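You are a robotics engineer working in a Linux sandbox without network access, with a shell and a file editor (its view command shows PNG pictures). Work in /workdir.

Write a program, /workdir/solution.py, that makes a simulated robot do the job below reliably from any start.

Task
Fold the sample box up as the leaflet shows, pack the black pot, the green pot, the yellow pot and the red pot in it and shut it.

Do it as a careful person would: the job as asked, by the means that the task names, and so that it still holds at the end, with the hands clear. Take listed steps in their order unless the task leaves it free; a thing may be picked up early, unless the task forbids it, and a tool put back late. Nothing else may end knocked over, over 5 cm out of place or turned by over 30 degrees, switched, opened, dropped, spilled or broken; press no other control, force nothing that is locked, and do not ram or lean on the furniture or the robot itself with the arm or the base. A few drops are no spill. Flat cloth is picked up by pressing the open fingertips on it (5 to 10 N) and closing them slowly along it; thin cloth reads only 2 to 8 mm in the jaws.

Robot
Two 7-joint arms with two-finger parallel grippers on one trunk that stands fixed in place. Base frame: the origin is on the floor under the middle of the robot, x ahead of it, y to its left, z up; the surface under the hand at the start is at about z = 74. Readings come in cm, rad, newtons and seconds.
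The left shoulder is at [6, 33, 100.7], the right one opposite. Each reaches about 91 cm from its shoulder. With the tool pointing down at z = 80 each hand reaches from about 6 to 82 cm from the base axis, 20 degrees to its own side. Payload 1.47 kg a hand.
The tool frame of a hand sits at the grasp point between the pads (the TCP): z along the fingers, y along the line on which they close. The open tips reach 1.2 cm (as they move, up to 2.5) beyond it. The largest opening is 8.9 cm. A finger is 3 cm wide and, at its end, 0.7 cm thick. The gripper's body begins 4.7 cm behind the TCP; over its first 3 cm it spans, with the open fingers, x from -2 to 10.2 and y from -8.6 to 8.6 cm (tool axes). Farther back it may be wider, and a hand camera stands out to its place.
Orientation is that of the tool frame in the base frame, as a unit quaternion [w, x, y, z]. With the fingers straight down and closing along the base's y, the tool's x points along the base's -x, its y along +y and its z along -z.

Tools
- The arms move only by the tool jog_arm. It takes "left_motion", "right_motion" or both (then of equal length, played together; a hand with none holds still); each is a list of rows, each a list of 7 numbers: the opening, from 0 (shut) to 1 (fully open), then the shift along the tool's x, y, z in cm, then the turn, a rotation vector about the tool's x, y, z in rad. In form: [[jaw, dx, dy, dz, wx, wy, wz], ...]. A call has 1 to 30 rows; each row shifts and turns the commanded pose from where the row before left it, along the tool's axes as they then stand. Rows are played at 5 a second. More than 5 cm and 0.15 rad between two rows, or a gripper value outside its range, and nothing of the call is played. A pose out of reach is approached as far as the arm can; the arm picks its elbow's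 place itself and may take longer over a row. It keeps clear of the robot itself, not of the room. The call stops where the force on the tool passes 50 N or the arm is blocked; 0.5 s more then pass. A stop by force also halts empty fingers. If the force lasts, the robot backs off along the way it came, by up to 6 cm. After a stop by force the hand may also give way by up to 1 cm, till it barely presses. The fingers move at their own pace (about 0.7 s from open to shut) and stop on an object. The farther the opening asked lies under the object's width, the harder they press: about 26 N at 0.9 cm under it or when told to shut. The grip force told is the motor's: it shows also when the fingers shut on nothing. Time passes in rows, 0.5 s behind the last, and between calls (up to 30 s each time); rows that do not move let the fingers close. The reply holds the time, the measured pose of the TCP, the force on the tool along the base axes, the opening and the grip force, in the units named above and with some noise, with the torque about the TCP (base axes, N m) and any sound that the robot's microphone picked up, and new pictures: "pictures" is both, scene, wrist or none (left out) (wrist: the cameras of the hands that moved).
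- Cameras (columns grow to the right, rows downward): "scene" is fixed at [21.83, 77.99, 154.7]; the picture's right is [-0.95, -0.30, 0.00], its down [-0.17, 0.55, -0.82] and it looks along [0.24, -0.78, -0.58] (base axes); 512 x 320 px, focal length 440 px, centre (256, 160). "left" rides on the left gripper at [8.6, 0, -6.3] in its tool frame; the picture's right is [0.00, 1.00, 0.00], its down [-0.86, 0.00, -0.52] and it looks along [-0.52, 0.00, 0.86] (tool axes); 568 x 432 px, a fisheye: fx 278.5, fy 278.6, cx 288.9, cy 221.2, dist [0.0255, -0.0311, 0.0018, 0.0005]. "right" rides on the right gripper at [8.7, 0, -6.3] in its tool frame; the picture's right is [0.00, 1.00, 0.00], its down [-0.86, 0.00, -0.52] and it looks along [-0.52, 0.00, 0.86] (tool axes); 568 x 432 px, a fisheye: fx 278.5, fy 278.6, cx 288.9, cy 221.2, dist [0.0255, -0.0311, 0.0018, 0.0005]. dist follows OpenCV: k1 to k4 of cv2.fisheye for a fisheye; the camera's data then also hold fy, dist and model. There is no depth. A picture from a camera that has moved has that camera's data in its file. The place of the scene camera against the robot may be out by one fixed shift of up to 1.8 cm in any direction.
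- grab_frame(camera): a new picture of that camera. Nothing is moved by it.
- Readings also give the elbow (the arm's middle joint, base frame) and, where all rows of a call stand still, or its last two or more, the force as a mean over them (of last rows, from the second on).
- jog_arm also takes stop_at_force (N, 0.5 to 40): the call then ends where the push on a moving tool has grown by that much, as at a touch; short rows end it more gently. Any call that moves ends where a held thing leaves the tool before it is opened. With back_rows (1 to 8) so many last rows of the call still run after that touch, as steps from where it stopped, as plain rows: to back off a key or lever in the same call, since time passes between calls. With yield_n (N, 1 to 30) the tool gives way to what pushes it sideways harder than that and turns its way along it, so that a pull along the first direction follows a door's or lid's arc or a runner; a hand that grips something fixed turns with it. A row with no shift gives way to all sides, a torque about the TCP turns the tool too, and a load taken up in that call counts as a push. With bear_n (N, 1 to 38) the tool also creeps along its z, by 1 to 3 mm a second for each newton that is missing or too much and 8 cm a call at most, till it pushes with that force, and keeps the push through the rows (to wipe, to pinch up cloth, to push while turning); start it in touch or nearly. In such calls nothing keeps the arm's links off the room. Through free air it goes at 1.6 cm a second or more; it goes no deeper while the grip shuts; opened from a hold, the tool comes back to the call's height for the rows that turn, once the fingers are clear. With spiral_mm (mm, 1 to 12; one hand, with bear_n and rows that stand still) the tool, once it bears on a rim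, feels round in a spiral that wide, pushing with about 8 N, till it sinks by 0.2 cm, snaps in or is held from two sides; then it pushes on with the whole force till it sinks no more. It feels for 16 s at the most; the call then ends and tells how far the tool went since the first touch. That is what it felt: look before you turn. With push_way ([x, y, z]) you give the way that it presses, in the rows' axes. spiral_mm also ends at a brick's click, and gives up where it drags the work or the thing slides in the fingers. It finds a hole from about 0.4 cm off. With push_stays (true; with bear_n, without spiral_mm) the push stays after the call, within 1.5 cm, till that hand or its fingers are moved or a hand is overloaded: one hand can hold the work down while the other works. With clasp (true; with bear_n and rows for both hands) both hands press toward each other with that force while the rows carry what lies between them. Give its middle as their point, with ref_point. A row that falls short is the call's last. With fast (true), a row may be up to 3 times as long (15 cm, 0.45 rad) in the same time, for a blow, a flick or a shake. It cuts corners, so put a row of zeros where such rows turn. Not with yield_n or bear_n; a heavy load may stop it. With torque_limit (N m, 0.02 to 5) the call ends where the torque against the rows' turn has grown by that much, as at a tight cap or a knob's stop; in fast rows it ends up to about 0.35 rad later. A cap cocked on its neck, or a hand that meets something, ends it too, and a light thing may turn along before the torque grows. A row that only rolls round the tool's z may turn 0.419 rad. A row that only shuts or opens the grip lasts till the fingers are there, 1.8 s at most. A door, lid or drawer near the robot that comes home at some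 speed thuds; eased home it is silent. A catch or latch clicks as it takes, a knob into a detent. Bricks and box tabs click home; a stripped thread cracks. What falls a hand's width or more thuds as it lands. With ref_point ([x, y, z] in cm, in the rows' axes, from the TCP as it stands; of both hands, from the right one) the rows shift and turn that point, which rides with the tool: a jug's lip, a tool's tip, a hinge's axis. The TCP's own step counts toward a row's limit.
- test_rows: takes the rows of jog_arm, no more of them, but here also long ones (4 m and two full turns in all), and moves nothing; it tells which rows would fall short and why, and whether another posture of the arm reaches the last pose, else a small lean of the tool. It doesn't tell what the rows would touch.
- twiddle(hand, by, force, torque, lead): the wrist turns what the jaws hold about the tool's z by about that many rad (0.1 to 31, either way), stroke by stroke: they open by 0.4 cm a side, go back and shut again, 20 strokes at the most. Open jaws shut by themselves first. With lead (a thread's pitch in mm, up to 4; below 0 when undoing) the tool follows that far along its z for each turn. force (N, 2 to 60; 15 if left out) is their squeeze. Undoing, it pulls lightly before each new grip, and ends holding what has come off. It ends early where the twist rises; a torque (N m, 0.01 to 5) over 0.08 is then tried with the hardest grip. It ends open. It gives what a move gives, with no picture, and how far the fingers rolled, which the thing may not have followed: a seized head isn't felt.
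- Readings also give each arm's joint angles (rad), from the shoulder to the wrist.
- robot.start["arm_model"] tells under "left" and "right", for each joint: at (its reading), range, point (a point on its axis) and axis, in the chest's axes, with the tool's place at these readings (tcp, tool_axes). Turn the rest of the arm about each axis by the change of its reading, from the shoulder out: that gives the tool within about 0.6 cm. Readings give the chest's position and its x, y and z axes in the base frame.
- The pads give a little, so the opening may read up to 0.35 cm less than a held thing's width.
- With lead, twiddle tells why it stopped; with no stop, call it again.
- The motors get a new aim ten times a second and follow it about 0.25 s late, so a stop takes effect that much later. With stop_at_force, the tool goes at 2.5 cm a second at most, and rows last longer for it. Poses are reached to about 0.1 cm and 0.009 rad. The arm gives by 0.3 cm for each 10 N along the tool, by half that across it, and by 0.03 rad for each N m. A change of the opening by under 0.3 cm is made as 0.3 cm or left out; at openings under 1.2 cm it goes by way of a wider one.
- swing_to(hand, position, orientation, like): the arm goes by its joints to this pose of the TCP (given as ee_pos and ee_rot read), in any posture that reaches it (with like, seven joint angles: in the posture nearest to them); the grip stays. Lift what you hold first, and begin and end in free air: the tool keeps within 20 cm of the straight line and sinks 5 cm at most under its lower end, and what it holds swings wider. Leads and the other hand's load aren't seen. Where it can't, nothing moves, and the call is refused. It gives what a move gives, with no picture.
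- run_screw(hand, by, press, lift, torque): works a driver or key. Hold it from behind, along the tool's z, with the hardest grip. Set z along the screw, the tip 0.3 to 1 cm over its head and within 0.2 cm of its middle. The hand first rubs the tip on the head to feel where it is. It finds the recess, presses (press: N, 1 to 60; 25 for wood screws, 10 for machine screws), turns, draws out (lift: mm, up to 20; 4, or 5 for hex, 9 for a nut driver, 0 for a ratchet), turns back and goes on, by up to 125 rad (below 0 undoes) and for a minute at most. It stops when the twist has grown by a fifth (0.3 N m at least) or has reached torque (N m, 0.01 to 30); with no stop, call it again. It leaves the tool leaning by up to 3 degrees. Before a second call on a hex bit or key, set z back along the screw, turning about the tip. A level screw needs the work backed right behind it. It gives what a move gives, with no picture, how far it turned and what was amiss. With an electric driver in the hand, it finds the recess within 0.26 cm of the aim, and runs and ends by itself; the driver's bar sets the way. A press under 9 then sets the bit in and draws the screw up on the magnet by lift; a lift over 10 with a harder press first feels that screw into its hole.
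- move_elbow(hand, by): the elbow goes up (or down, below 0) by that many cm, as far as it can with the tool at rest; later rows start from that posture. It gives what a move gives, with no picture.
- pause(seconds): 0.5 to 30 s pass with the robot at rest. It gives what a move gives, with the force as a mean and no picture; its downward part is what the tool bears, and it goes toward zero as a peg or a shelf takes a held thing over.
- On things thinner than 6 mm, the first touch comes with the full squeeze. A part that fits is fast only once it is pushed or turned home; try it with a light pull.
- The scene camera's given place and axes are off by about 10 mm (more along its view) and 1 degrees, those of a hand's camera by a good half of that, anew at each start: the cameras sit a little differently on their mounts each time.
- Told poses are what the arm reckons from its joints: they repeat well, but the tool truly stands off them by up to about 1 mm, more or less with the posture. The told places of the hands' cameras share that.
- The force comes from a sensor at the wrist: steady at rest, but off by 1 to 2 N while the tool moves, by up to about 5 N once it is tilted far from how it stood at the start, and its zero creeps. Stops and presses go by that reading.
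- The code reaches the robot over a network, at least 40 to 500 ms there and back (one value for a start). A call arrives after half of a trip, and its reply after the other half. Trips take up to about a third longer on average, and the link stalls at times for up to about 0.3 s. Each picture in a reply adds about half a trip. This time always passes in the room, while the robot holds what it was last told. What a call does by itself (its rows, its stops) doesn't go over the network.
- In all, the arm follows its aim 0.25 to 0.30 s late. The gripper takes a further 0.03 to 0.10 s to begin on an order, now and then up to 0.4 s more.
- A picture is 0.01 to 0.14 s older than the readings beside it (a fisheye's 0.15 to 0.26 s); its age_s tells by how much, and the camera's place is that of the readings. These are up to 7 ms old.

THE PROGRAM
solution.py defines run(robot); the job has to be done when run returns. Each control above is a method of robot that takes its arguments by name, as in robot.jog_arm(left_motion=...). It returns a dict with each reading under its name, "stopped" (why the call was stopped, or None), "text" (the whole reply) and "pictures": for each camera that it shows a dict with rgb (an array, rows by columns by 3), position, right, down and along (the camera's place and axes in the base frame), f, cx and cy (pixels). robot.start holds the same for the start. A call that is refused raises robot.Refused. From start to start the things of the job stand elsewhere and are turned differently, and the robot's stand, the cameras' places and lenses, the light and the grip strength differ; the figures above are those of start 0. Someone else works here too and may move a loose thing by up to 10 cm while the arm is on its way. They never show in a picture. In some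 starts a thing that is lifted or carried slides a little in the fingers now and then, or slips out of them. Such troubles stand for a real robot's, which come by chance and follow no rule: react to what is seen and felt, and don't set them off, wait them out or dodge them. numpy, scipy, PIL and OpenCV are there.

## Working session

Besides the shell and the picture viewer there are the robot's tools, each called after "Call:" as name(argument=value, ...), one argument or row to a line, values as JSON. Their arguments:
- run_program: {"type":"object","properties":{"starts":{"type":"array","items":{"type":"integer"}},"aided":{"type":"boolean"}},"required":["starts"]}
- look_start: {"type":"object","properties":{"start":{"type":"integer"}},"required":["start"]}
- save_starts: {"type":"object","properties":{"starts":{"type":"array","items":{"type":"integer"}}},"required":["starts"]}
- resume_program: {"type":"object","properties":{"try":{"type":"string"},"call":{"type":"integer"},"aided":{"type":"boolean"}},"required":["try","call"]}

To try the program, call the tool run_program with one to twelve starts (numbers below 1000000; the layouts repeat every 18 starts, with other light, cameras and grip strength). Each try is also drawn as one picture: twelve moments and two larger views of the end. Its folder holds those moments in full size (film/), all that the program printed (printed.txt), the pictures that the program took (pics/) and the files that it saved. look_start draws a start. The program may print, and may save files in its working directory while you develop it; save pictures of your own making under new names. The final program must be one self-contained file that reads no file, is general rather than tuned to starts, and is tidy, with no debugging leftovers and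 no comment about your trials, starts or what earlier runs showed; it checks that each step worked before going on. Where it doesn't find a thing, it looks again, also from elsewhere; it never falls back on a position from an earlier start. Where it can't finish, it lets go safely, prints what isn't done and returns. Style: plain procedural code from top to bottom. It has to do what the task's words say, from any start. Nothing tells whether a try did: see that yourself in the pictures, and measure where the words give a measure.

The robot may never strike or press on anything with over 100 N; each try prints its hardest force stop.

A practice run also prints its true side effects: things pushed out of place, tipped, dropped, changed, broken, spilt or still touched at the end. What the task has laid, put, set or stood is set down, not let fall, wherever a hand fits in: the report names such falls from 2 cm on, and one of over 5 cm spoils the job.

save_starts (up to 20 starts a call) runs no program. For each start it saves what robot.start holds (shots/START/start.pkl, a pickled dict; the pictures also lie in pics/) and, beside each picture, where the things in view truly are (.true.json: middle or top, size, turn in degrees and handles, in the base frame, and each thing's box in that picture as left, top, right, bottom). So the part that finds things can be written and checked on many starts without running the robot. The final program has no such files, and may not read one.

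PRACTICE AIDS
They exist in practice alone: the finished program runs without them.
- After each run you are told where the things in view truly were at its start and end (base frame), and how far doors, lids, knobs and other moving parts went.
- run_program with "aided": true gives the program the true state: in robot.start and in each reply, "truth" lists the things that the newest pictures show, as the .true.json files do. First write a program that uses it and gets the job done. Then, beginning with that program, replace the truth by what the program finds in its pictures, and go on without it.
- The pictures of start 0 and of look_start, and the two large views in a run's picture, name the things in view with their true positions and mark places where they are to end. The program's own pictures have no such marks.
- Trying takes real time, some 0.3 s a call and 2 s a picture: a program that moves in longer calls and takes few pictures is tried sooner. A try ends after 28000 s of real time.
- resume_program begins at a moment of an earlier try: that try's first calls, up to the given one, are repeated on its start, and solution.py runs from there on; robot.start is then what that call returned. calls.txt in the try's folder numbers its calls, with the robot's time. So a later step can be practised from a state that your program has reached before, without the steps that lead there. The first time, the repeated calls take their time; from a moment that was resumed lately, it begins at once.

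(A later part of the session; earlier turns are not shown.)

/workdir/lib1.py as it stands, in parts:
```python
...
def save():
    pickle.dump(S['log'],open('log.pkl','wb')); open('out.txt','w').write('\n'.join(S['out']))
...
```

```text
truly, at the start (base frame, cm): sample box middle [47.1, -9.7, 74.1], turned 4.0 degrees; black pot middle [65.4, 15.4, 75.2], turned 108.0 degrees; sample box inside top [47.1, -9.5, 74.3], turned 4.0 degrees; green pot middle [57.2, 31.3, 75.2], turned -23.0 degrees; yellow pot middle [64.9, 4.4, 75.2], turned 73.0 degrees; red pot middle [67.0, -8.9, 75.2], turned 153.0 degrees; sample box lid flap middle [45.0, 22.4, 74.1], turned to 0.0 degrees (shut 90.0, open 0.0); sample box inner wall middle [48.2, -26.6, 74.1], turned to -0.0 degrees (shut 90.0, open 0.0); sample box right front ear middle [58.5, -20.2, 74.1], turned to -0.0 degrees (shut 90.0, open 0.0); sample box wall top middle [48.0, -23.8, 74.1], turned to -0.0 degrees (shut 90.0, open 0.0); sample box lid middle [45.7, 12.2, 74.1], turned to 0.0 degrees (shut 90.0, open 0.0); sample box front wall middle [47.8, -20.9, 74.1], turned to -0.0 degrees (shut 90.0, open 0.0); sample box right lid wing middle [55.3, 13.2, 74.1], turned to 0.0 degrees (shut 90.0, open 0.0); sample box left lid wing middle [36.0, 11.9, 74.1], turned to 0.0 degrees (shut 90.0, open 0.0); sample box right side middle [57.8, -9.0, 74.1], turned to -0.0 degrees (shut 90.0, open 0.0); sample box left front ear middle [37.1, -21.6, 74.1], turned to -0.0 degrees (shut 90.0, open 0.0)
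truly, at the end (base frame, cm): sample box inside top [44.1, -5.6, 74.3], turned -1.0 degrees; sample box wall top middle [44.0, -14.2, 79.3], turned to 86.8 degrees (shut 90.0, open 0.0); sample box front wall middle [44.0, -14.5, 76.7], turned to 89.4 degrees (shut 90.0, open 0.0); sample box inner wall middle [44.0, -13.8, 76.8], turned to 92.4 degrees (shut 90.0, open 0.0); sample box lid flap middle [44.0, -13.3, 76.5], turned to 85.1 degrees (shut 90.0, open 0.0); sample box lid middle [44.1, -5.1, 78.9], turned to 94.6 degrees (shut 90.0, open 0.0); sample box left lid wing middle [36.5, -5.3, 76.9], turned to 93.9 degrees (shut 90.0, open 0.0); sample box left side middle [35.9, -5.7, 76.7], turned to 89.7 degrees (shut 90.0, open 0.0); sample box right lid wing middle [51.7, -5.4, 76.9], turned to 93.4 degrees (shut 90.0, open 0.0); sample box right side middle [52.3, -5.9, 76.7], turned to 89.7 degrees (shut 90.0, open 0.0); sample box back wall middle [44.2, 3.0, 76.7], turned to 87.7 degrees (shut 90.0, open 0.0)
truly, parts that move: sample box lid flap turns from 90 (shut) to 0 (open) degrees: 0 at the start, 0 to 122 on the way, 85.1 at the end; sample box inner wall turns from 90 (shut) to 0 (open) degrees: -0 at the start, -0 to 133.6 on the way, 92.4 at the end; sample box right front ear turns from 90 (shut) to 0 (open) degrees: -0 at the start, -26 to 161.7 on the way, 89.6 at the end; sample box wall top turns from 90 (shut) to 0 (open) degrees: -0 at the start, -0.8 to 88.7 on the way, 86.8 at the end; sample box lid turns from 90 (shut) to 0 (open) degrees: 0 at the start, -0.2 to 94.6 on the way, 94.6 at the end; sample box front wall turns from 90 (shut) to 0 (open) degrees: -0 at the start, -0.1 to 90.7 on the way, 89.4 at the end; sample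 box right lid wing turns from 90 (shut) to 0 (open) degrees: 0 at the start, 0 to 163.2 on the way, 93.4 at the end; sample box left lid wing turns from 90 (shut) to 0 (open) degrees: 0 at the start, -0.2 to 163.9 on the way, 93.9 at the end
The box is folded, packed and shut.

start 514: the program ran to its end; ended at 903 s after 341 calls; force stops 0; side effects: none; picture: runs/083_start514/film.png
truly, at the start (base frame, cm): sample box middle [44.6, 6.8, 74.1], turned -15.0 degrees; black pot middle [67.5, 26.3, 75.2], turned -176.0 degrees; sample box inside top [44.7, 7.0, 74.3], turned -15.0 degrees; green pot middle [66.8, 17.1, 75.2], turned -130.0 degrees; yellow pot middle [66.2, -0.7, 75.2], turned 104.0 degrees; red pot middle [65.8, -12.4, 75.2], turned 87.0 degrees; sample box wall top middle [41.0, -6.8, 74.1], turned to -0.0 degrees (shut 90.0, open 0.0); sample box inner wall middle [40.2, -9.5, 74.1], turned to -0.0 degrees (shut 90.0, open 0.0); sample box front wall middle [41.7, -4.0, 74.1], turned to -0.0 degrees (shut 90.0, open 0.0); sample box right front ear middle [52.0, -6.8, 74.1], turned to -0.0 degrees (shut 90.0, open 0.0); sample box lid middle [50.4, 28.0, 74.1], turned to 0.0 degrees (shut 90.0, open 0.0); sample box left lid wing middle [41.1, 30.8, 74.1], turned to 0.0 degrees (shut 90.0, open 0.0); sample box back wall middle [47.6, 17.7, 74.1], turned to -0.0 degrees (shut 90.0, open 0.0); sample box left back ear middle [37.2, 20.4, 74.1], turned to 0.0 degrees (shut 90.0, open 0.0); sample box lid flap middle [53.0, 37.9, 74.1], turned to 0.0 degrees (shut 90.0, open 0.0); sample box right side middle [55.0, 4.0, 74.1], turned to -0.0 degrees (shut 90.0, open 0.0)
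truly, at the end (base frame, cm): sample box inside top [43.8, -5.6, 74.3], turned 0.0 degrees; sample box wall top middle [43.8, -14.1, 79.3], turned to 87.7 degrees (shut 90.0, open 0.0); sample box front wall middle [43.8, -14.5, 76.7], turned to 89.4 degrees (shut 90.0, open 0.0); sample box inner wall middle [43.8, -13.8, 76.8], turned to 91.5 degrees (shut 90.0, open 0.0); sample box lid flap middle [43.8, -13.3, 76.5], turned to 85.1 degrees (shut 90.0, open 0.0); sample box lid middle [43.8, -5.1, 78.9], turned to 94.6 degrees (shut 90.0, open 0.0); sample box left lid wing middle [36.2, -5.3, 76.9], turned to 91.7 degrees (shut 90.0, open 0.0); sample box left side middle [35.7, -5.8, 76.7], turned to 89.7 degrees (shut 90.0, open 0.0); sample box right lid wing middle [51.4, -5.4, 76.9], turned to 94.9 degrees (shut 90.0, open 0.0); sample box right side middle [52.0, -5.8, 76.7], turned to 89.7 degrees (shut 90.0, open 0.0); sample box back wall middle [43.9, 3.0, 76.7], turned to 87.7 degrees (shut 90.0, open 0.0)
truly, parts that move: sample box wall top turns from 90 (shut) to 0 (open) degrees: -0 at the start, -0.3 to 89.3 on the way, 87.7 at the end; sample box inner wall turns from 90 (shut) to 0 (open) degrees: -0 at the start, -0 to 132 on the way, 91.5 at the end; sample box front wall turns from 90 (shut) to 0 (open) degrees: -0 at the start, -0.1 to 90.5 on the way, 89.4 at the end; sample box right front ear turns from 90 (shut) to 0 (open) degrees: -0 at the start, -24.9 to 162.8 on the way, 89.6 at the end; sample box lid turns from 90 (shut) to 0 (open) degrees: 0 at the start, -0.6 to 94.6 on the way, 94.6 at the end; sample box left lid wing turns from 90 (shut) to 0 (open) degrees: 0 at the start, -0.1 to 159.3 on the way, 91.7 at the end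; sample box back wall turns from 90 (shut) to 0 (open) degrees: -0 at the start, -1.2 to 90.5 on the way, 87.7 at the end; sample box left back ear turns from 90 (shut) to 0 (open) degrees: 0 at the start, -23.7 to 164 on the way, 90.1 at the end
The box is folded, packed and shut.

start 515: the program ran to its end; ended at 895 s after 366 calls; force stops 0; side effects: none; picture: runs/083_start515/film.png
truly, at the start (base frame, cm): sample box middle [42.7, -3.5, 74.1], turned 27.0 degrees; black pot middle [63.3, -2.4, 75.2], turned 151.0 degrees; sample box inside top [42.6, -3.3, 74.3], turned 27.0 degrees; green pot middle [56.6, 14.0, 75.2], turned 57.0 degrees; yellow pot middle [59.6, 5.0, 75.2], turned 19.0 degrees; red pot middle [56.8, -26.5, 75.2], turned -71.0 degrees; sample box right back ear middle [47.2, 11.3, 74.1], turned to 0.0 degrees (shut 90.0, open 0.0); sample box front wall middle [47.7, -13.5, 74.1], turned to -0.0 degrees (shut 90.0, open 0.0); sample box left front ear middle [38.2, -18.3, 74.1], turned to -0.0 degrees (shut 90.0, open 0.0); sample box wall top middle [49.0, -16.1, 74.1], turned to -0.0 degrees (shut 90.0, open 0.0); sample box right lid wing middle [41.3, 20.8, 74.1], turned to 0.0 degrees (shut 90.0, open 0.0); sample box back wall middle [37.6, 6.6, 74.1], turned to -0.0 degrees (shut 90.0, open 0.0); sample box inner wall middle [50.3, -18.6, 74.1], turned to -0.0 degrees (shut 90.0, open 0.0); sample box lid middle [32.8, 16.1, 74.1], turned to 0.0 degrees (shut 90.0, open 0.0); sample box right side middle [52.2, 1.4, 74.1], turned to -0.0 degrees (shut 90.0, open 0.0); sample box left side middle [33.1, -8.3, 74.1], turned to -0.0 degrees (shut 90.0, open 0.0)
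truly, at the end (base frame, cm): sample box inside top [39.2, -3.7, 74.3], turned 0.0 degrees; sample box wall top middle [39.1, -12.2, 79.2], turned to 91.8 degrees (shut 90.0, open 0.0); sample box front wall middle [39.1, -12.6, 76.7], turned to 89.4 degrees (shut 90.0, open 0.0); sample box inner wall middle [39.1, -11.9, 76.7], turned to 87.4 degrees (shut 90.0, open 0.0); sample box lid flap middle [39.1, -11.4, 76.5], turned to 85.1 degrees (shut 90.0, open 0.0); sample box lid middle [39.2, -3.2, 78.9], turned to 94.6 degrees (shut 90.0, open 0.0); sample box left lid wing middle [31.6, -3.4, 76.9], turned to 93.9 degrees (shut 90.0, open 0.0); sample box left side middle [31.0, -3.9, 76.7], turned to 89.7 degrees (shut 90.0, open 0.0); sample box right lid wing middle [46.7, -3.5, 76.9], turned to 94.4 degrees (shut 90.0, open 0.0); sample box right side middle [47.3, -3.9, 76.7], turned to 89.7 degrees (shut 90.0, open 0.0); sample box back wall middle [39.2, 4.9, 76.7], turned to 87.7 degrees (shut 90.0, open 0.0)
truly, parts that move: sample box right back ear turns from 90 (shut) to 0 (open) degrees: 0 at the start, -24.7 to 162.8 on the way, 90.7 at the end; sample box front wall turns from 90 (shut) to 0 (open) degrees: -0 at the start, -0.1 to 90.5 on the way, 89.4 at the end; sample box left front ear turns from 90 (shut) to 0 (open) degrees: -0 at the start, -26.6 to 164.4 on the way, 89.6 at the end; sample box wall top turns from 90 (shut) to 0 (open) degrees: -0 at the start, -0 to 94.8 on the way, 91.8 at the end; sample box right lid wing turns from 90 (shut) to 0 (open) degrees: 0 at the start, -0.1 to 164.5 on the way, 94.4 at the end; sample box back wall turns from 90 (shut) to 0 (open) degrees: -0 at the start, -0.6 to 90.5 on the way, 87.7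 at the end; sample box inner wall turns from 90 (shut) to 0 (open) degrees: -0 at the start, -0 to 108.8 on the way, 87.4 at the end; sample box lid turns from 90 (shut) to 0 (open) degrees: 0 at the start, -0.3 to 94.6 on the way, 94.6 at the end
The box is folded, packed and shut.
```

```bash
cd /workdir; cat src_v8/*.py | diff - solution.py && echo same; ls runs | tail -15; ls runs/083_start504 runs/083_start504/pics | head -80
```

```text
same
082_start406
082_start410
082_start416
083_start504
083_start505
083_start506
083_start507
083_start508
083_start509
083_start510
083_start511
083_start512
083_start513
083_start514
083_start515
runs/083_start504:
calls.txt
film
film.png
pics
printed.txt
solution.py

runs/083_start504/pics:
000_left.json
000_left.png
000_right.json
000_right.png
000_scene.json
000_scene.png
009_left.json
009_left.png
010_right.json
010_right.png
013_left.json
013_left.png
014_right.json
014_right.png
023_left.json
023_left.png
024_right.json
024_right.png
027_left.json
027_left.png
028_right.json
028_right.png
032_left.json
032_left.png
033_right.json
033_right.png
037_right.json
037_right.png
047_left.json
047_left.png
048_right.json
048_right.png
073_left.json
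073_left.png
074_right.json
074_right.png
077_left.json
077_left.png
078_right.json
078_right.png
091_left.json
091_left.png
092_right.json
092_right.png
115_left.json
115_left.png
116_right.json
116_right.png
140_left.json
140_left.png
141_right.json
141_right.png
163_left.json
163_left.png
164_right.json
164_right.png
216_left.json
216_left.png
217_right.json
217_right.png
240_left.json
240_left.png
241_right.json
241_right.png
266_left.json
266_left.png
267_right.json
267_right.png
287_left.json
287_left.png
288_right.json
```

```bash
cd /workdir; cat runs/083_start504/printed.txt | tail -40; ls runs/083_start504/pics | tail -40; ls runs/083_start504/film
```

```text
put_aside: the red pot was not caught
The box is folded, packed and shut.
308_left.json
308_left.png
309_right.json
309_right.png
311_left.json
311_left.png
312_right.json
312_right.png
316_right.json
316_right.png
330_left.json
330_left.png
331_right.json
331_right.png
334_left.json
334_left.png
347_left.json
347_left.png
348_right.json
348_right.png
351_left.json
351_left.png
364_left.json
364_left.png
365_right.json
365_right.png
368_right.json
368_right.png
381_left.json
381_left.png
382_right.json
382_right.png
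384_left.json
384_left.png
385_right.json
385_right.png
406_left.json
406_left.png
407_right.json
407_right.png
00_0s.png
01_27s.png
02_66s.png
03_94s.png
04_141s.png
05_206s.png
06_289s.png
07_409s.png
08_511s.png
09_631s.png
10_868s.png
11_948s.png
```

View /workdir/runs/083_start504/film.png

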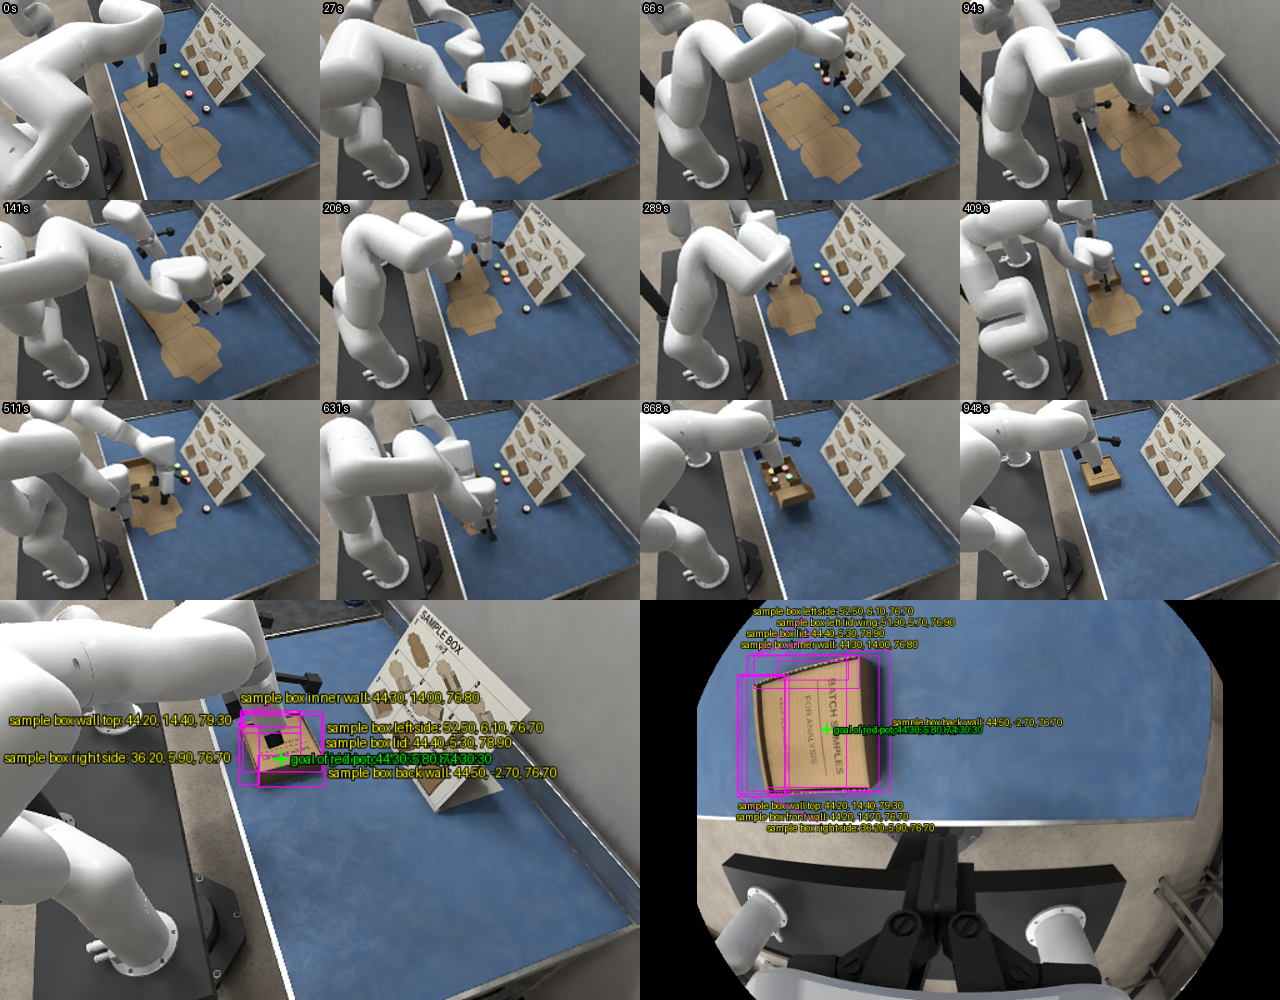

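```bash
cd /workdir; cat > /tmp/mont.py <<'EOF'
import sys,glob,os,json
from PIL import Image, ImageDraw
dirs=sys.argv[2:]
W,H=284,216
rows=[]
for d in dirs:
    ps=sorted(glob.glob(d+'/pics/*.png'))
    last=ps[-6:]
    # last pot look = pair before the final pair
    pick=[last[2],last[3],last[4],last[5]]
    rows.append((d,pick))
n=len(rows)
cols=4
im=Image.new('RGB',(W*cols,H*n))
dr=ImageDraw.Draw(im)
for i,(d,pick) in enumerate(rows):
    for j,p in enumerate(pick):
        im.paste(Image.open(p).convert('RGB').resize((W,H)),(j*W,i*H))
        dr.text((j*W+2,i*H+2),d[-8:]+' '+os.path.basename(p),fill=(255,255,0))
im.save(sys.argv[1])
EOF
python3 /tmp/mont.py /tmp/m1.png runs/083_start50{4,5,6,7,8,9}; python3 /tmp/mont.py /tmp/m2.png runs/083_start51{0,1,2,3,4,5}; for d in runs/083_*; do echo $d: $(cat $d/printed.txt | tr '\n' '|'); done
```

```text
runs/083_start504: put_aside: the red pot was not caught|The box is folded, packed and shut.|
runs/083_start505: The box is folded, packed and shut.|
runs/083_start506: The box is folded, packed and shut.|
runs/083_start507: The box is folded, packed and shut.|
runs/083_start508: The box is folded, packed and shut.|
runs/083_start509: The box is folded, packed and shut.|
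runs/083_start510: The box is folded, packed and shut.|
runs/083_start511: The box is folded, packed and shut.|
runs/083_start512: pack_pot: the green pot was not caught|The box is folded, packed and shut.|
runs/083_start513: The box is folded, packed and shut.|
runs/083_start514: The box is folded, packed and shut.|
runs/083_start515: The box is folded, packed and shut.|
```

View /tmp/m1.png

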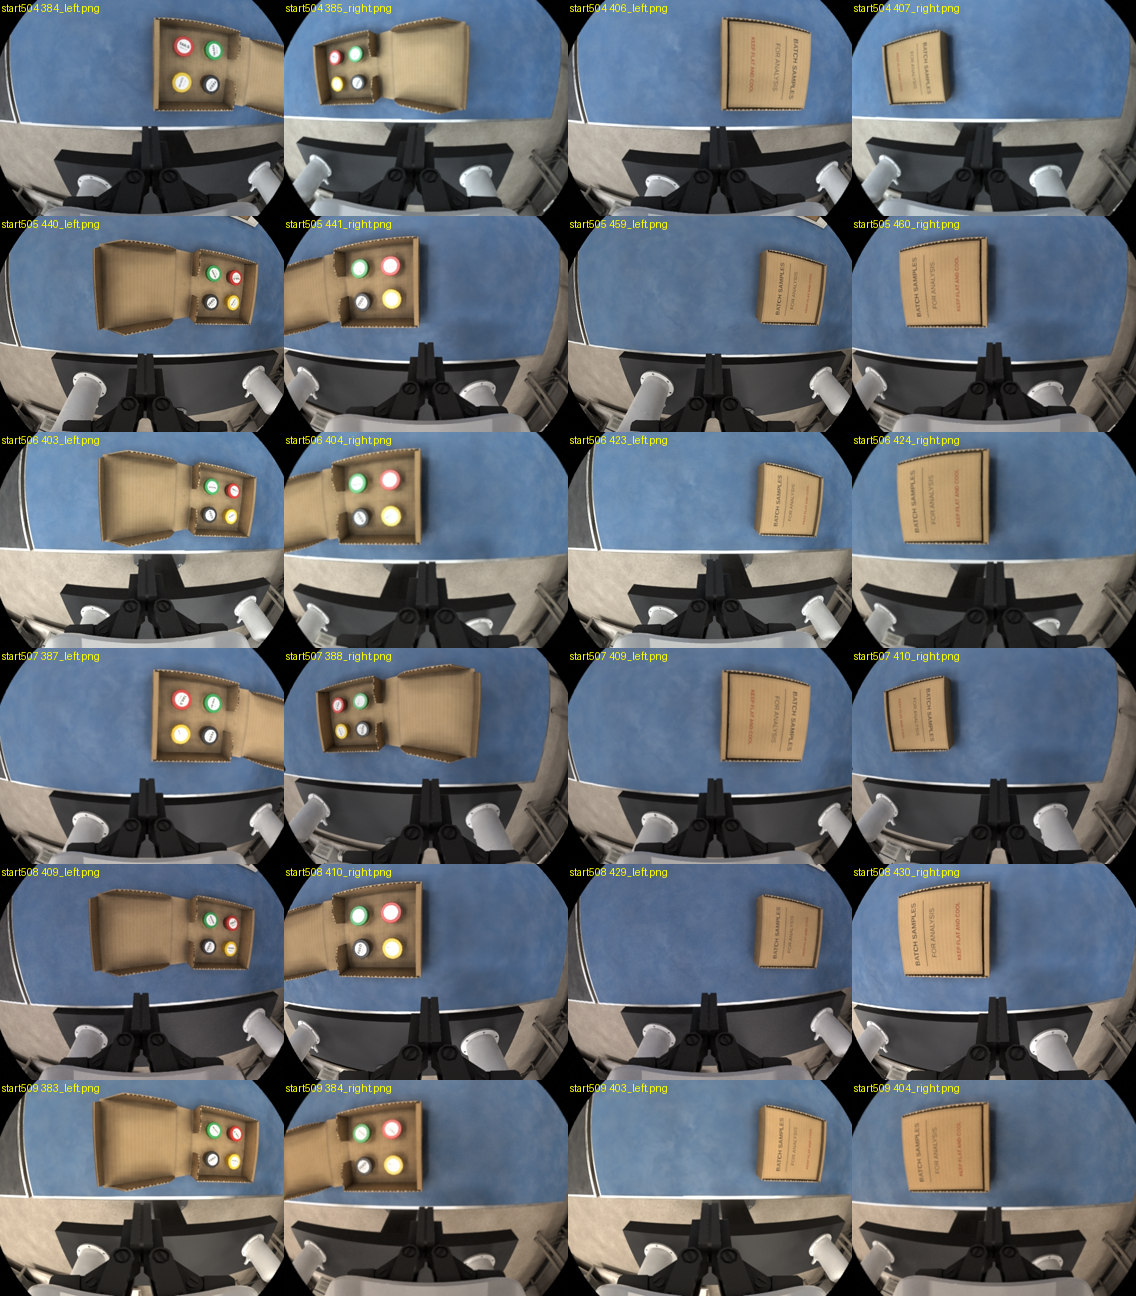

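View /tmp/m2.png

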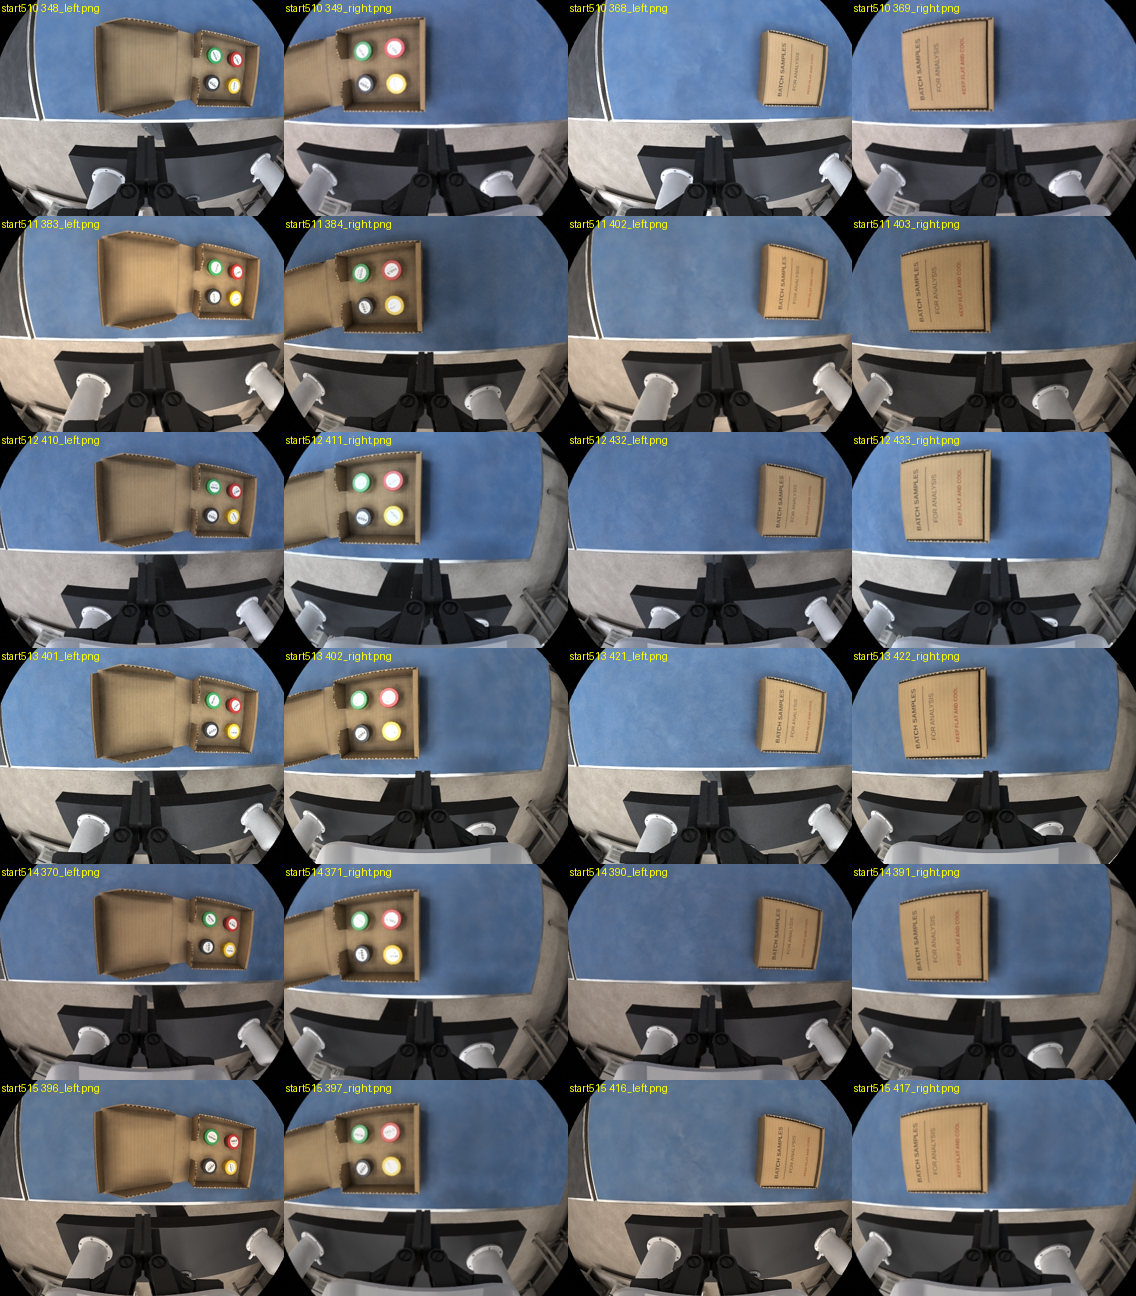

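Call:
run_program(
  starts=[516,517,518,519,520,521,7001,23457,88812,314159,650003,999331],
)

```text
start 516: the program ran to its end; ended at 900 s after 355 calls; force stops 0; side effects: none; picture: runs/084_start516/film.png
truly, at the start (base frame, cm): sample box middle [39.5, -10.8, 74.1], turned -15.0 degrees; black pot middle [61.7, 2.3, 75.2], turned -49.0 degrees; sample box inside top [39.6, -10.6, 74.3], turned -15.0 degrees; green pot middle [59.2, 19.3, 75.2], turned -84.0 degrees; yellow pot middle [63.2, -13.3, 75.2], turned -148.0 degrees; red pot middle [58.0, -23.8, 75.2], turned -73.0 degrees; sample box right front ear middle [46.9, -24.4, 74.1], turned to -0.0 degrees (shut 90.0, open 0.0); sample box wall top middle [35.9, -24.4, 74.1], turned to -0.0 degrees (shut 90.0, open 0.0); sample box inner wall middle [35.1, -27.2, 74.1], turned to -0.0 degrees (shut 90.0, open 0.0); sample box front wall middle [36.6, -21.6, 74.1], turned to -0.0 degrees (shut 90.0, open 0.0); sample box right side middle [49.9, -13.6, 74.1], turned to -0.0 degrees (shut 90.0, open 0.0); sample box left lid wing middle [35.9, 13.2, 74.1], turned to 0.0 degrees (shut 90.0, open 0.0); sample box lid middle [45.2, 10.4, 74.1], turned to 0.0 degrees (shut 90.0, open 0.0); sample box left back ear middle [32.1, 2.8, 74.1], turned to 0.0 degrees (shut 90.0, open 0.0); sample box left front ear middle [26.3, -18.9, 74.1], turned to -0.0 degrees (shut 90.0, open 0.0); sample box back wall middle [42.4, 0.1, 74.1], turned to -0.0 degrees (shut 90.0, open 0.0)
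truly, at the end (base frame, cm): sample box middle [39.5, -6.0, 74.1], turned 0.0 degrees; sample box inside top [39.5, -5.8, 74.3], turned 0.0 degrees; sample box wall top middle [39.6, -14.4, 79.3], turned to 87.3 degrees (shut 90.0, open 0.0); sample box front wall middle [39.6, -14.7, 76.7], turned to 89.4 degrees (shut 90.0, open 0.0); sample box inner wall middle [39.5, -14.0, 76.8], turned to 91.9 degrees (shut 90.0, open 0.0); sample box lid flap middle [39.5, -13.5, 76.5], turned to 85.1 degrees (shut 90.0, open 0.0); sample box lid middle [39.5, -5.3, 78.9], turned to 94.6 degrees (shut 90.0, open 0.0); sample box left side middle [31.3, -6.0, 76.7], turned to 89.7 degrees (shut 90.0, open 0.0); sample box right lid wing middle [47.0, -5.5, 76.9], turned to 95.6 degrees (shut 90.0, open 0.0); sample box right side middle [47.7, -5.9, 76.7], turned to 89.7 degrees (shut 90.0, open 0.0); sample box back wall middle [39.4, 2.8, 76.7], turned to 87.7 degrees (shut 90.0, open 0.0)
truly, parts that move: sample box right front ear turns from 90 (shut) to 0 (open) degrees: -0 at the start, -26.1 to 162.2 on the way, 89.6 at the end; sample box wall top turns from 90 (shut) to 0 (open) degrees: -0 at the start, -0.6 to 89 on the way, 87.3 at the end; sample box inner wall turns from 90 (shut) to 0 (open) degrees: -0 at the start, -0 to 132.9 on the way, 91.9 at the end; sample box front wall turns from 90 (shut) to 0 (open) degrees: -0 at the start, -0.1 to 90.6 on the way, 89.4 at the end; sample box right side turns from 90 (shut) to 0 (open) degrees: -0 at the start, -0 to 145.5 on the way, 89.7 at the end; sample box left lid wing turns from 90 (shut) to 0 (open) degrees: 0 at the start, -0.1 to 163.1 on the way, 93.8 at the end; sample box lid turns from 90 (shut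) to 0 (open) degrees: 0 at the start, -0.3 to 94.6 on the way, 94.6 at the end; sample box left back ear turns from 90 (shut) to 0 (open) degrees: 0 at the start, -26.6 to 165.6 on the way, 90 at the end
pack_pot: the green pot was not caught
The box is folded, packed and shut.

start 517: the program ran to its end; ended at 961 s after 400 calls; force stops 1, the hardest at 51 N; side effects: none; picture: runs/084_start517/film.png
truly, at the start (base frame, cm): sample box middle [36.3, -13.9, 74.1], turned -162.0 degrees; black pot middle [43.8, 9.2, 75.2], turned 62.0 degrees; sample box inside top [36.4, -14.0, 74.3], turned -162.0 degrees; green pot middle [50.7, 16.6, 75.2], turned 127.0 degrees; yellow pot middle [57.4, -2.9, 75.2], turned -96.0 degrees; red pot middle [56.7, -14.2, 75.2], turned 106.0 degrees; sample box back wall middle [39.9, -24.5, 74.1], turned to -0.0 degrees (shut 90.0, open 0.0); sample box left back ear middle [50.0, -21.1, 74.1], turned to 0.0 degrees (shut 90.0, open 0.0); sample box inner wall middle [31.0, 2.2, 74.1], turned to -0.0 degrees (shut 90.0, open 0.0); sample box left front ear middle [42.9, 0.2, 74.1], turned to -0.0 degrees (shut 90.0, open 0.0); sample box wall top middle [31.9, -0.5, 74.1], turned to -0.0 degrees (shut 90.0, open 0.0); sample box left side middle [46.5, -10.5, 74.1], turned to -0.0 degrees (shut 90.0, open 0.0); sample box right back ear middle [29.7, -27.8, 74.1], turned to 0.0 degrees (shut 90.0, open 0.0); sample box lid middle [43.3, -34.7, 74.1], turned to 0.0 degrees (shut 90.0, open 0.0); sample box front wall middle [32.8, -3.2, 74.1], turned to -0.0 degrees (shut 90.0, open 0.0); sample box right side middle [26.2, -17.2, 74.1], turned to -0.0 degrees (shut 90.0, open 0.0)
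truly, at the end (base frame, cm): sample box inside top [39.7, 3.8, 74.3], turned 180.0 degrees; sample box wall top middle [39.7, 12.3, 79.3], turned to 88.5 degrees (shut 90.0, open 0.0); sample box front wall middle [39.7, 12.6, 76.7], turned to 89.4 degrees (shut 90.0, open 0.0); sample box inner wall middle [39.7, 11.9, 76.8], turned to 90.7 degrees (shut 90.0, open 0.0); sample box lid flap middle [39.7, 11.5, 76.5], turned to 85.1 degrees (shut 90.0, open 0.0); sample box lid middle [39.7, 3.2, 78.9], turned to 94.6 degrees (shut 90.0, open 0.0); sample box right lid wing middle [32.2, 3.5, 76.9], turned to 95.1 degrees (shut 90.0, open 0.0); sample box right side middle [31.5, 3.9, 76.7], turned to 89.7 degrees (shut 90.0, open 0.0); sample box left lid wing middle [47.3, 3.5, 76.9], turned to 93.3 degrees (shut 90.0, open 0.0); sample box left side middle [47.9, 3.9, 76.7], turned to 89.7 degrees (shut 90.0, open 0.0); sample box back wall middle [39.7, -4.8, 76.7], turned to 87.7 degrees (shut 90.0, open 0.0); sample box leaflet middle [73.5, -4.1, 87.3], turned -93.0 degrees
truly, parts that move: sample box back wall turns from 90 (shut) to 0 (open) degrees: -0 at the start, -1 to 90.5 on the way, 87.7 at the end; sample box left back ear turns from 90 (shut) to 0 (open) degrees: 0 at the start, -24.3 to 161.9 on the way, 90.1 at the end; sample box inner wall turns from 90 (shut) to 0 (open) degrees: -0 at the start, -0 to 128.8 on the way, 90.7 at the end; sample box left front ear turns from 90 (shut) to 0 (open) degrees: -0 at the start, -24.3 to 163.2 on the way, 89.6 at the end; sample box wall top turns from 90 (shut) to 0 (open) degrees: -0 at the start, -0 to 90.2 on the way, 88.5 at the end; sample box left side turns from 90 (shut) to 0 (open) degrees: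 -0 at the start, -0 to 144.9 on the way, 89.7 at the end; sample box right back ear turns from 90 (shut) to 0 (open) degrees: 0 at the start, -19.6 to 164.1 on the way, 91.4 at the end; sample box lid turns from 90 (shut) to 0 (open) degrees: 0 at the start, -0.9 to 94.6 on the way, 94.6 at the end
fold_side: a move was stopped (stopped in row 8 (right hand): the force on the tool passed its limit at 51 N (the readings are from after the stop); the commanded pose is now the measured one)
The box is folded, packed and shut.

start 518: the program ran to its end; ended at 912 s after 352 calls; force stops 0; side effects: none; picture: runs/084_start518/film.png
truly, at the start (base frame, cm): sample box middle [50.5, -0.4, 74.1], turned 39.0 degrees; black pot middle [69.9, 11.7, 75.2], turned -139.0 degrees; sample box inside top [50.4, -0.3, 74.3], turned 39.0 degrees; green pot middle [70.6, 4.1, 75.2], turned 155.0 degrees; yellow pot middle [74.0, -8.3, 75.2], turned 20.0 degrees; red pot middle [71.5, -14.5, 75.2], turned -86.0 degrees; sample box right lid wing middle [44.1, 23.0, 74.1], turned to 0.0 degrees (shut 90.0, open 0.0); sample box lid middle [36.7, 16.7, 74.1], turned to -0.0 degrees (shut 90.0, open 0.0); sample box back wall middle [43.4, 8.4, 74.1], turned to -0.0 degrees (shut 90.0, open 0.0); sample box right back ear middle [51.8, 15.0, 74.1], turned to 0.0 degrees (shut 90.0, open 0.0); sample box lid flap middle [30.3, 24.7, 74.1], turned to -0.0 degrees (shut 90.0, open 0.0); sample box left lid wing middle [29.0, 10.9, 74.1], turned to 0.0 degrees (shut 90.0, open 0.0); sample box left back ear middle [35.1, 1.6, 74.1], turned to 0.0 degrees (shut 90.0, open 0.0); sample box right side middle [58.8, 6.3, 74.1], turned to -0.0 degrees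 (shut 90.0, open 0.0); sample box left side middle [42.1, -7.1, 74.1], turned to 0.0 degrees (shut 90.0, open 0.0); sample box left front ear middle [49.2, -15.9, 74.1], turned to -0.0 degrees (shut 90.0, open 0.0)
truly, at the end (base frame, cm): sample box inside top [49.0, -5.7, 74.3], turned 0.0 degrees; sample box wall top middle [49.0, -14.3, 79.2], turned to 92.2 degrees (shut 90.0, open 0.0); sample box front wall middle [49.0, -14.6, 76.7], turned to 89.5 degrees (shut 90.0, open 0.0); sample box inner wall middle [49.0, -13.9, 76.7], turned to 87.0 degrees (shut 90.0, open 0.0); sample box lid flap middle [49.0, -13.4, 76.5], turned to 85.1 degrees (shut 90.0, open 0.0); sample box lid middle [49.0, -5.2, 78.9], turned to 94.6 degrees (shut 90.0, open 0.0); sample box left lid wing middle [41.5, -5.4, 76.9], turned to 93.6 degrees (shut 90.0, open 0.0); sample box left side middle [40.9, -5.8, 76.7], turned to 89.7 degrees (shut 90.0, open 0.0); sample box right lid wing middle [56.6, -5.5, 76.9], turned to 94.2 degrees (shut 90.0, open 0.0); sample box right side middle [57.2, -6.0, 76.7], turned to 89.7 degrees (shut 90.0, open 0.0); sample box back wall middle [49.1, 2.9, 76.7], turned to 87.7 degrees (shut 90.0, open 0.0)
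truly, parts that move: sample box right lid wing turns from 90 (shut) to 0 (open) degrees: 0 at the start, -0.1 to 163.8 on the way, 94.2 at the end; sample box lid turns from 90 (shut) to 0 (open) degrees: -0 at the start, -0.3 to 94.6 on the way, 94.6 at the end; sample box back wall turns from 90 (shut) to 0 (open) degrees: -0 at the start, -0.5 to 90.5 on the way, 87.7 at the end; sample box right back ear turns from 90 (shut) to 0 (open) degrees: 0 at the start, -24.4 to 165.2 on the way, 92.1 at the end; sample box lid flap turns from 90 (shut) to 0 (open) degrees: -0 at the start, -0 to 122.8 on the way, 85.1 at the end; sample box left lid wing turns from 90 (shut) to 0 (open) degrees: 0 at the start, -0.1 to 162.7 on the way, 93.6 at the end; sample box left back ear turns from 90 (shut) to 0 (open) degrees: 0 at the start, -26.9 to 162.5 on the way, 90.7 at the end; sample box right side turns from 90 (shut) to 0 (open) degrees: -0 at the start, -0 to 144.9 on the way, 89.7 at the end
The box is folded, packed and shut.

start 519: the program ran to its end; ended at 853 s after 339 calls; force stops 0; side effects: none; picture: runs/084_start519/film.png
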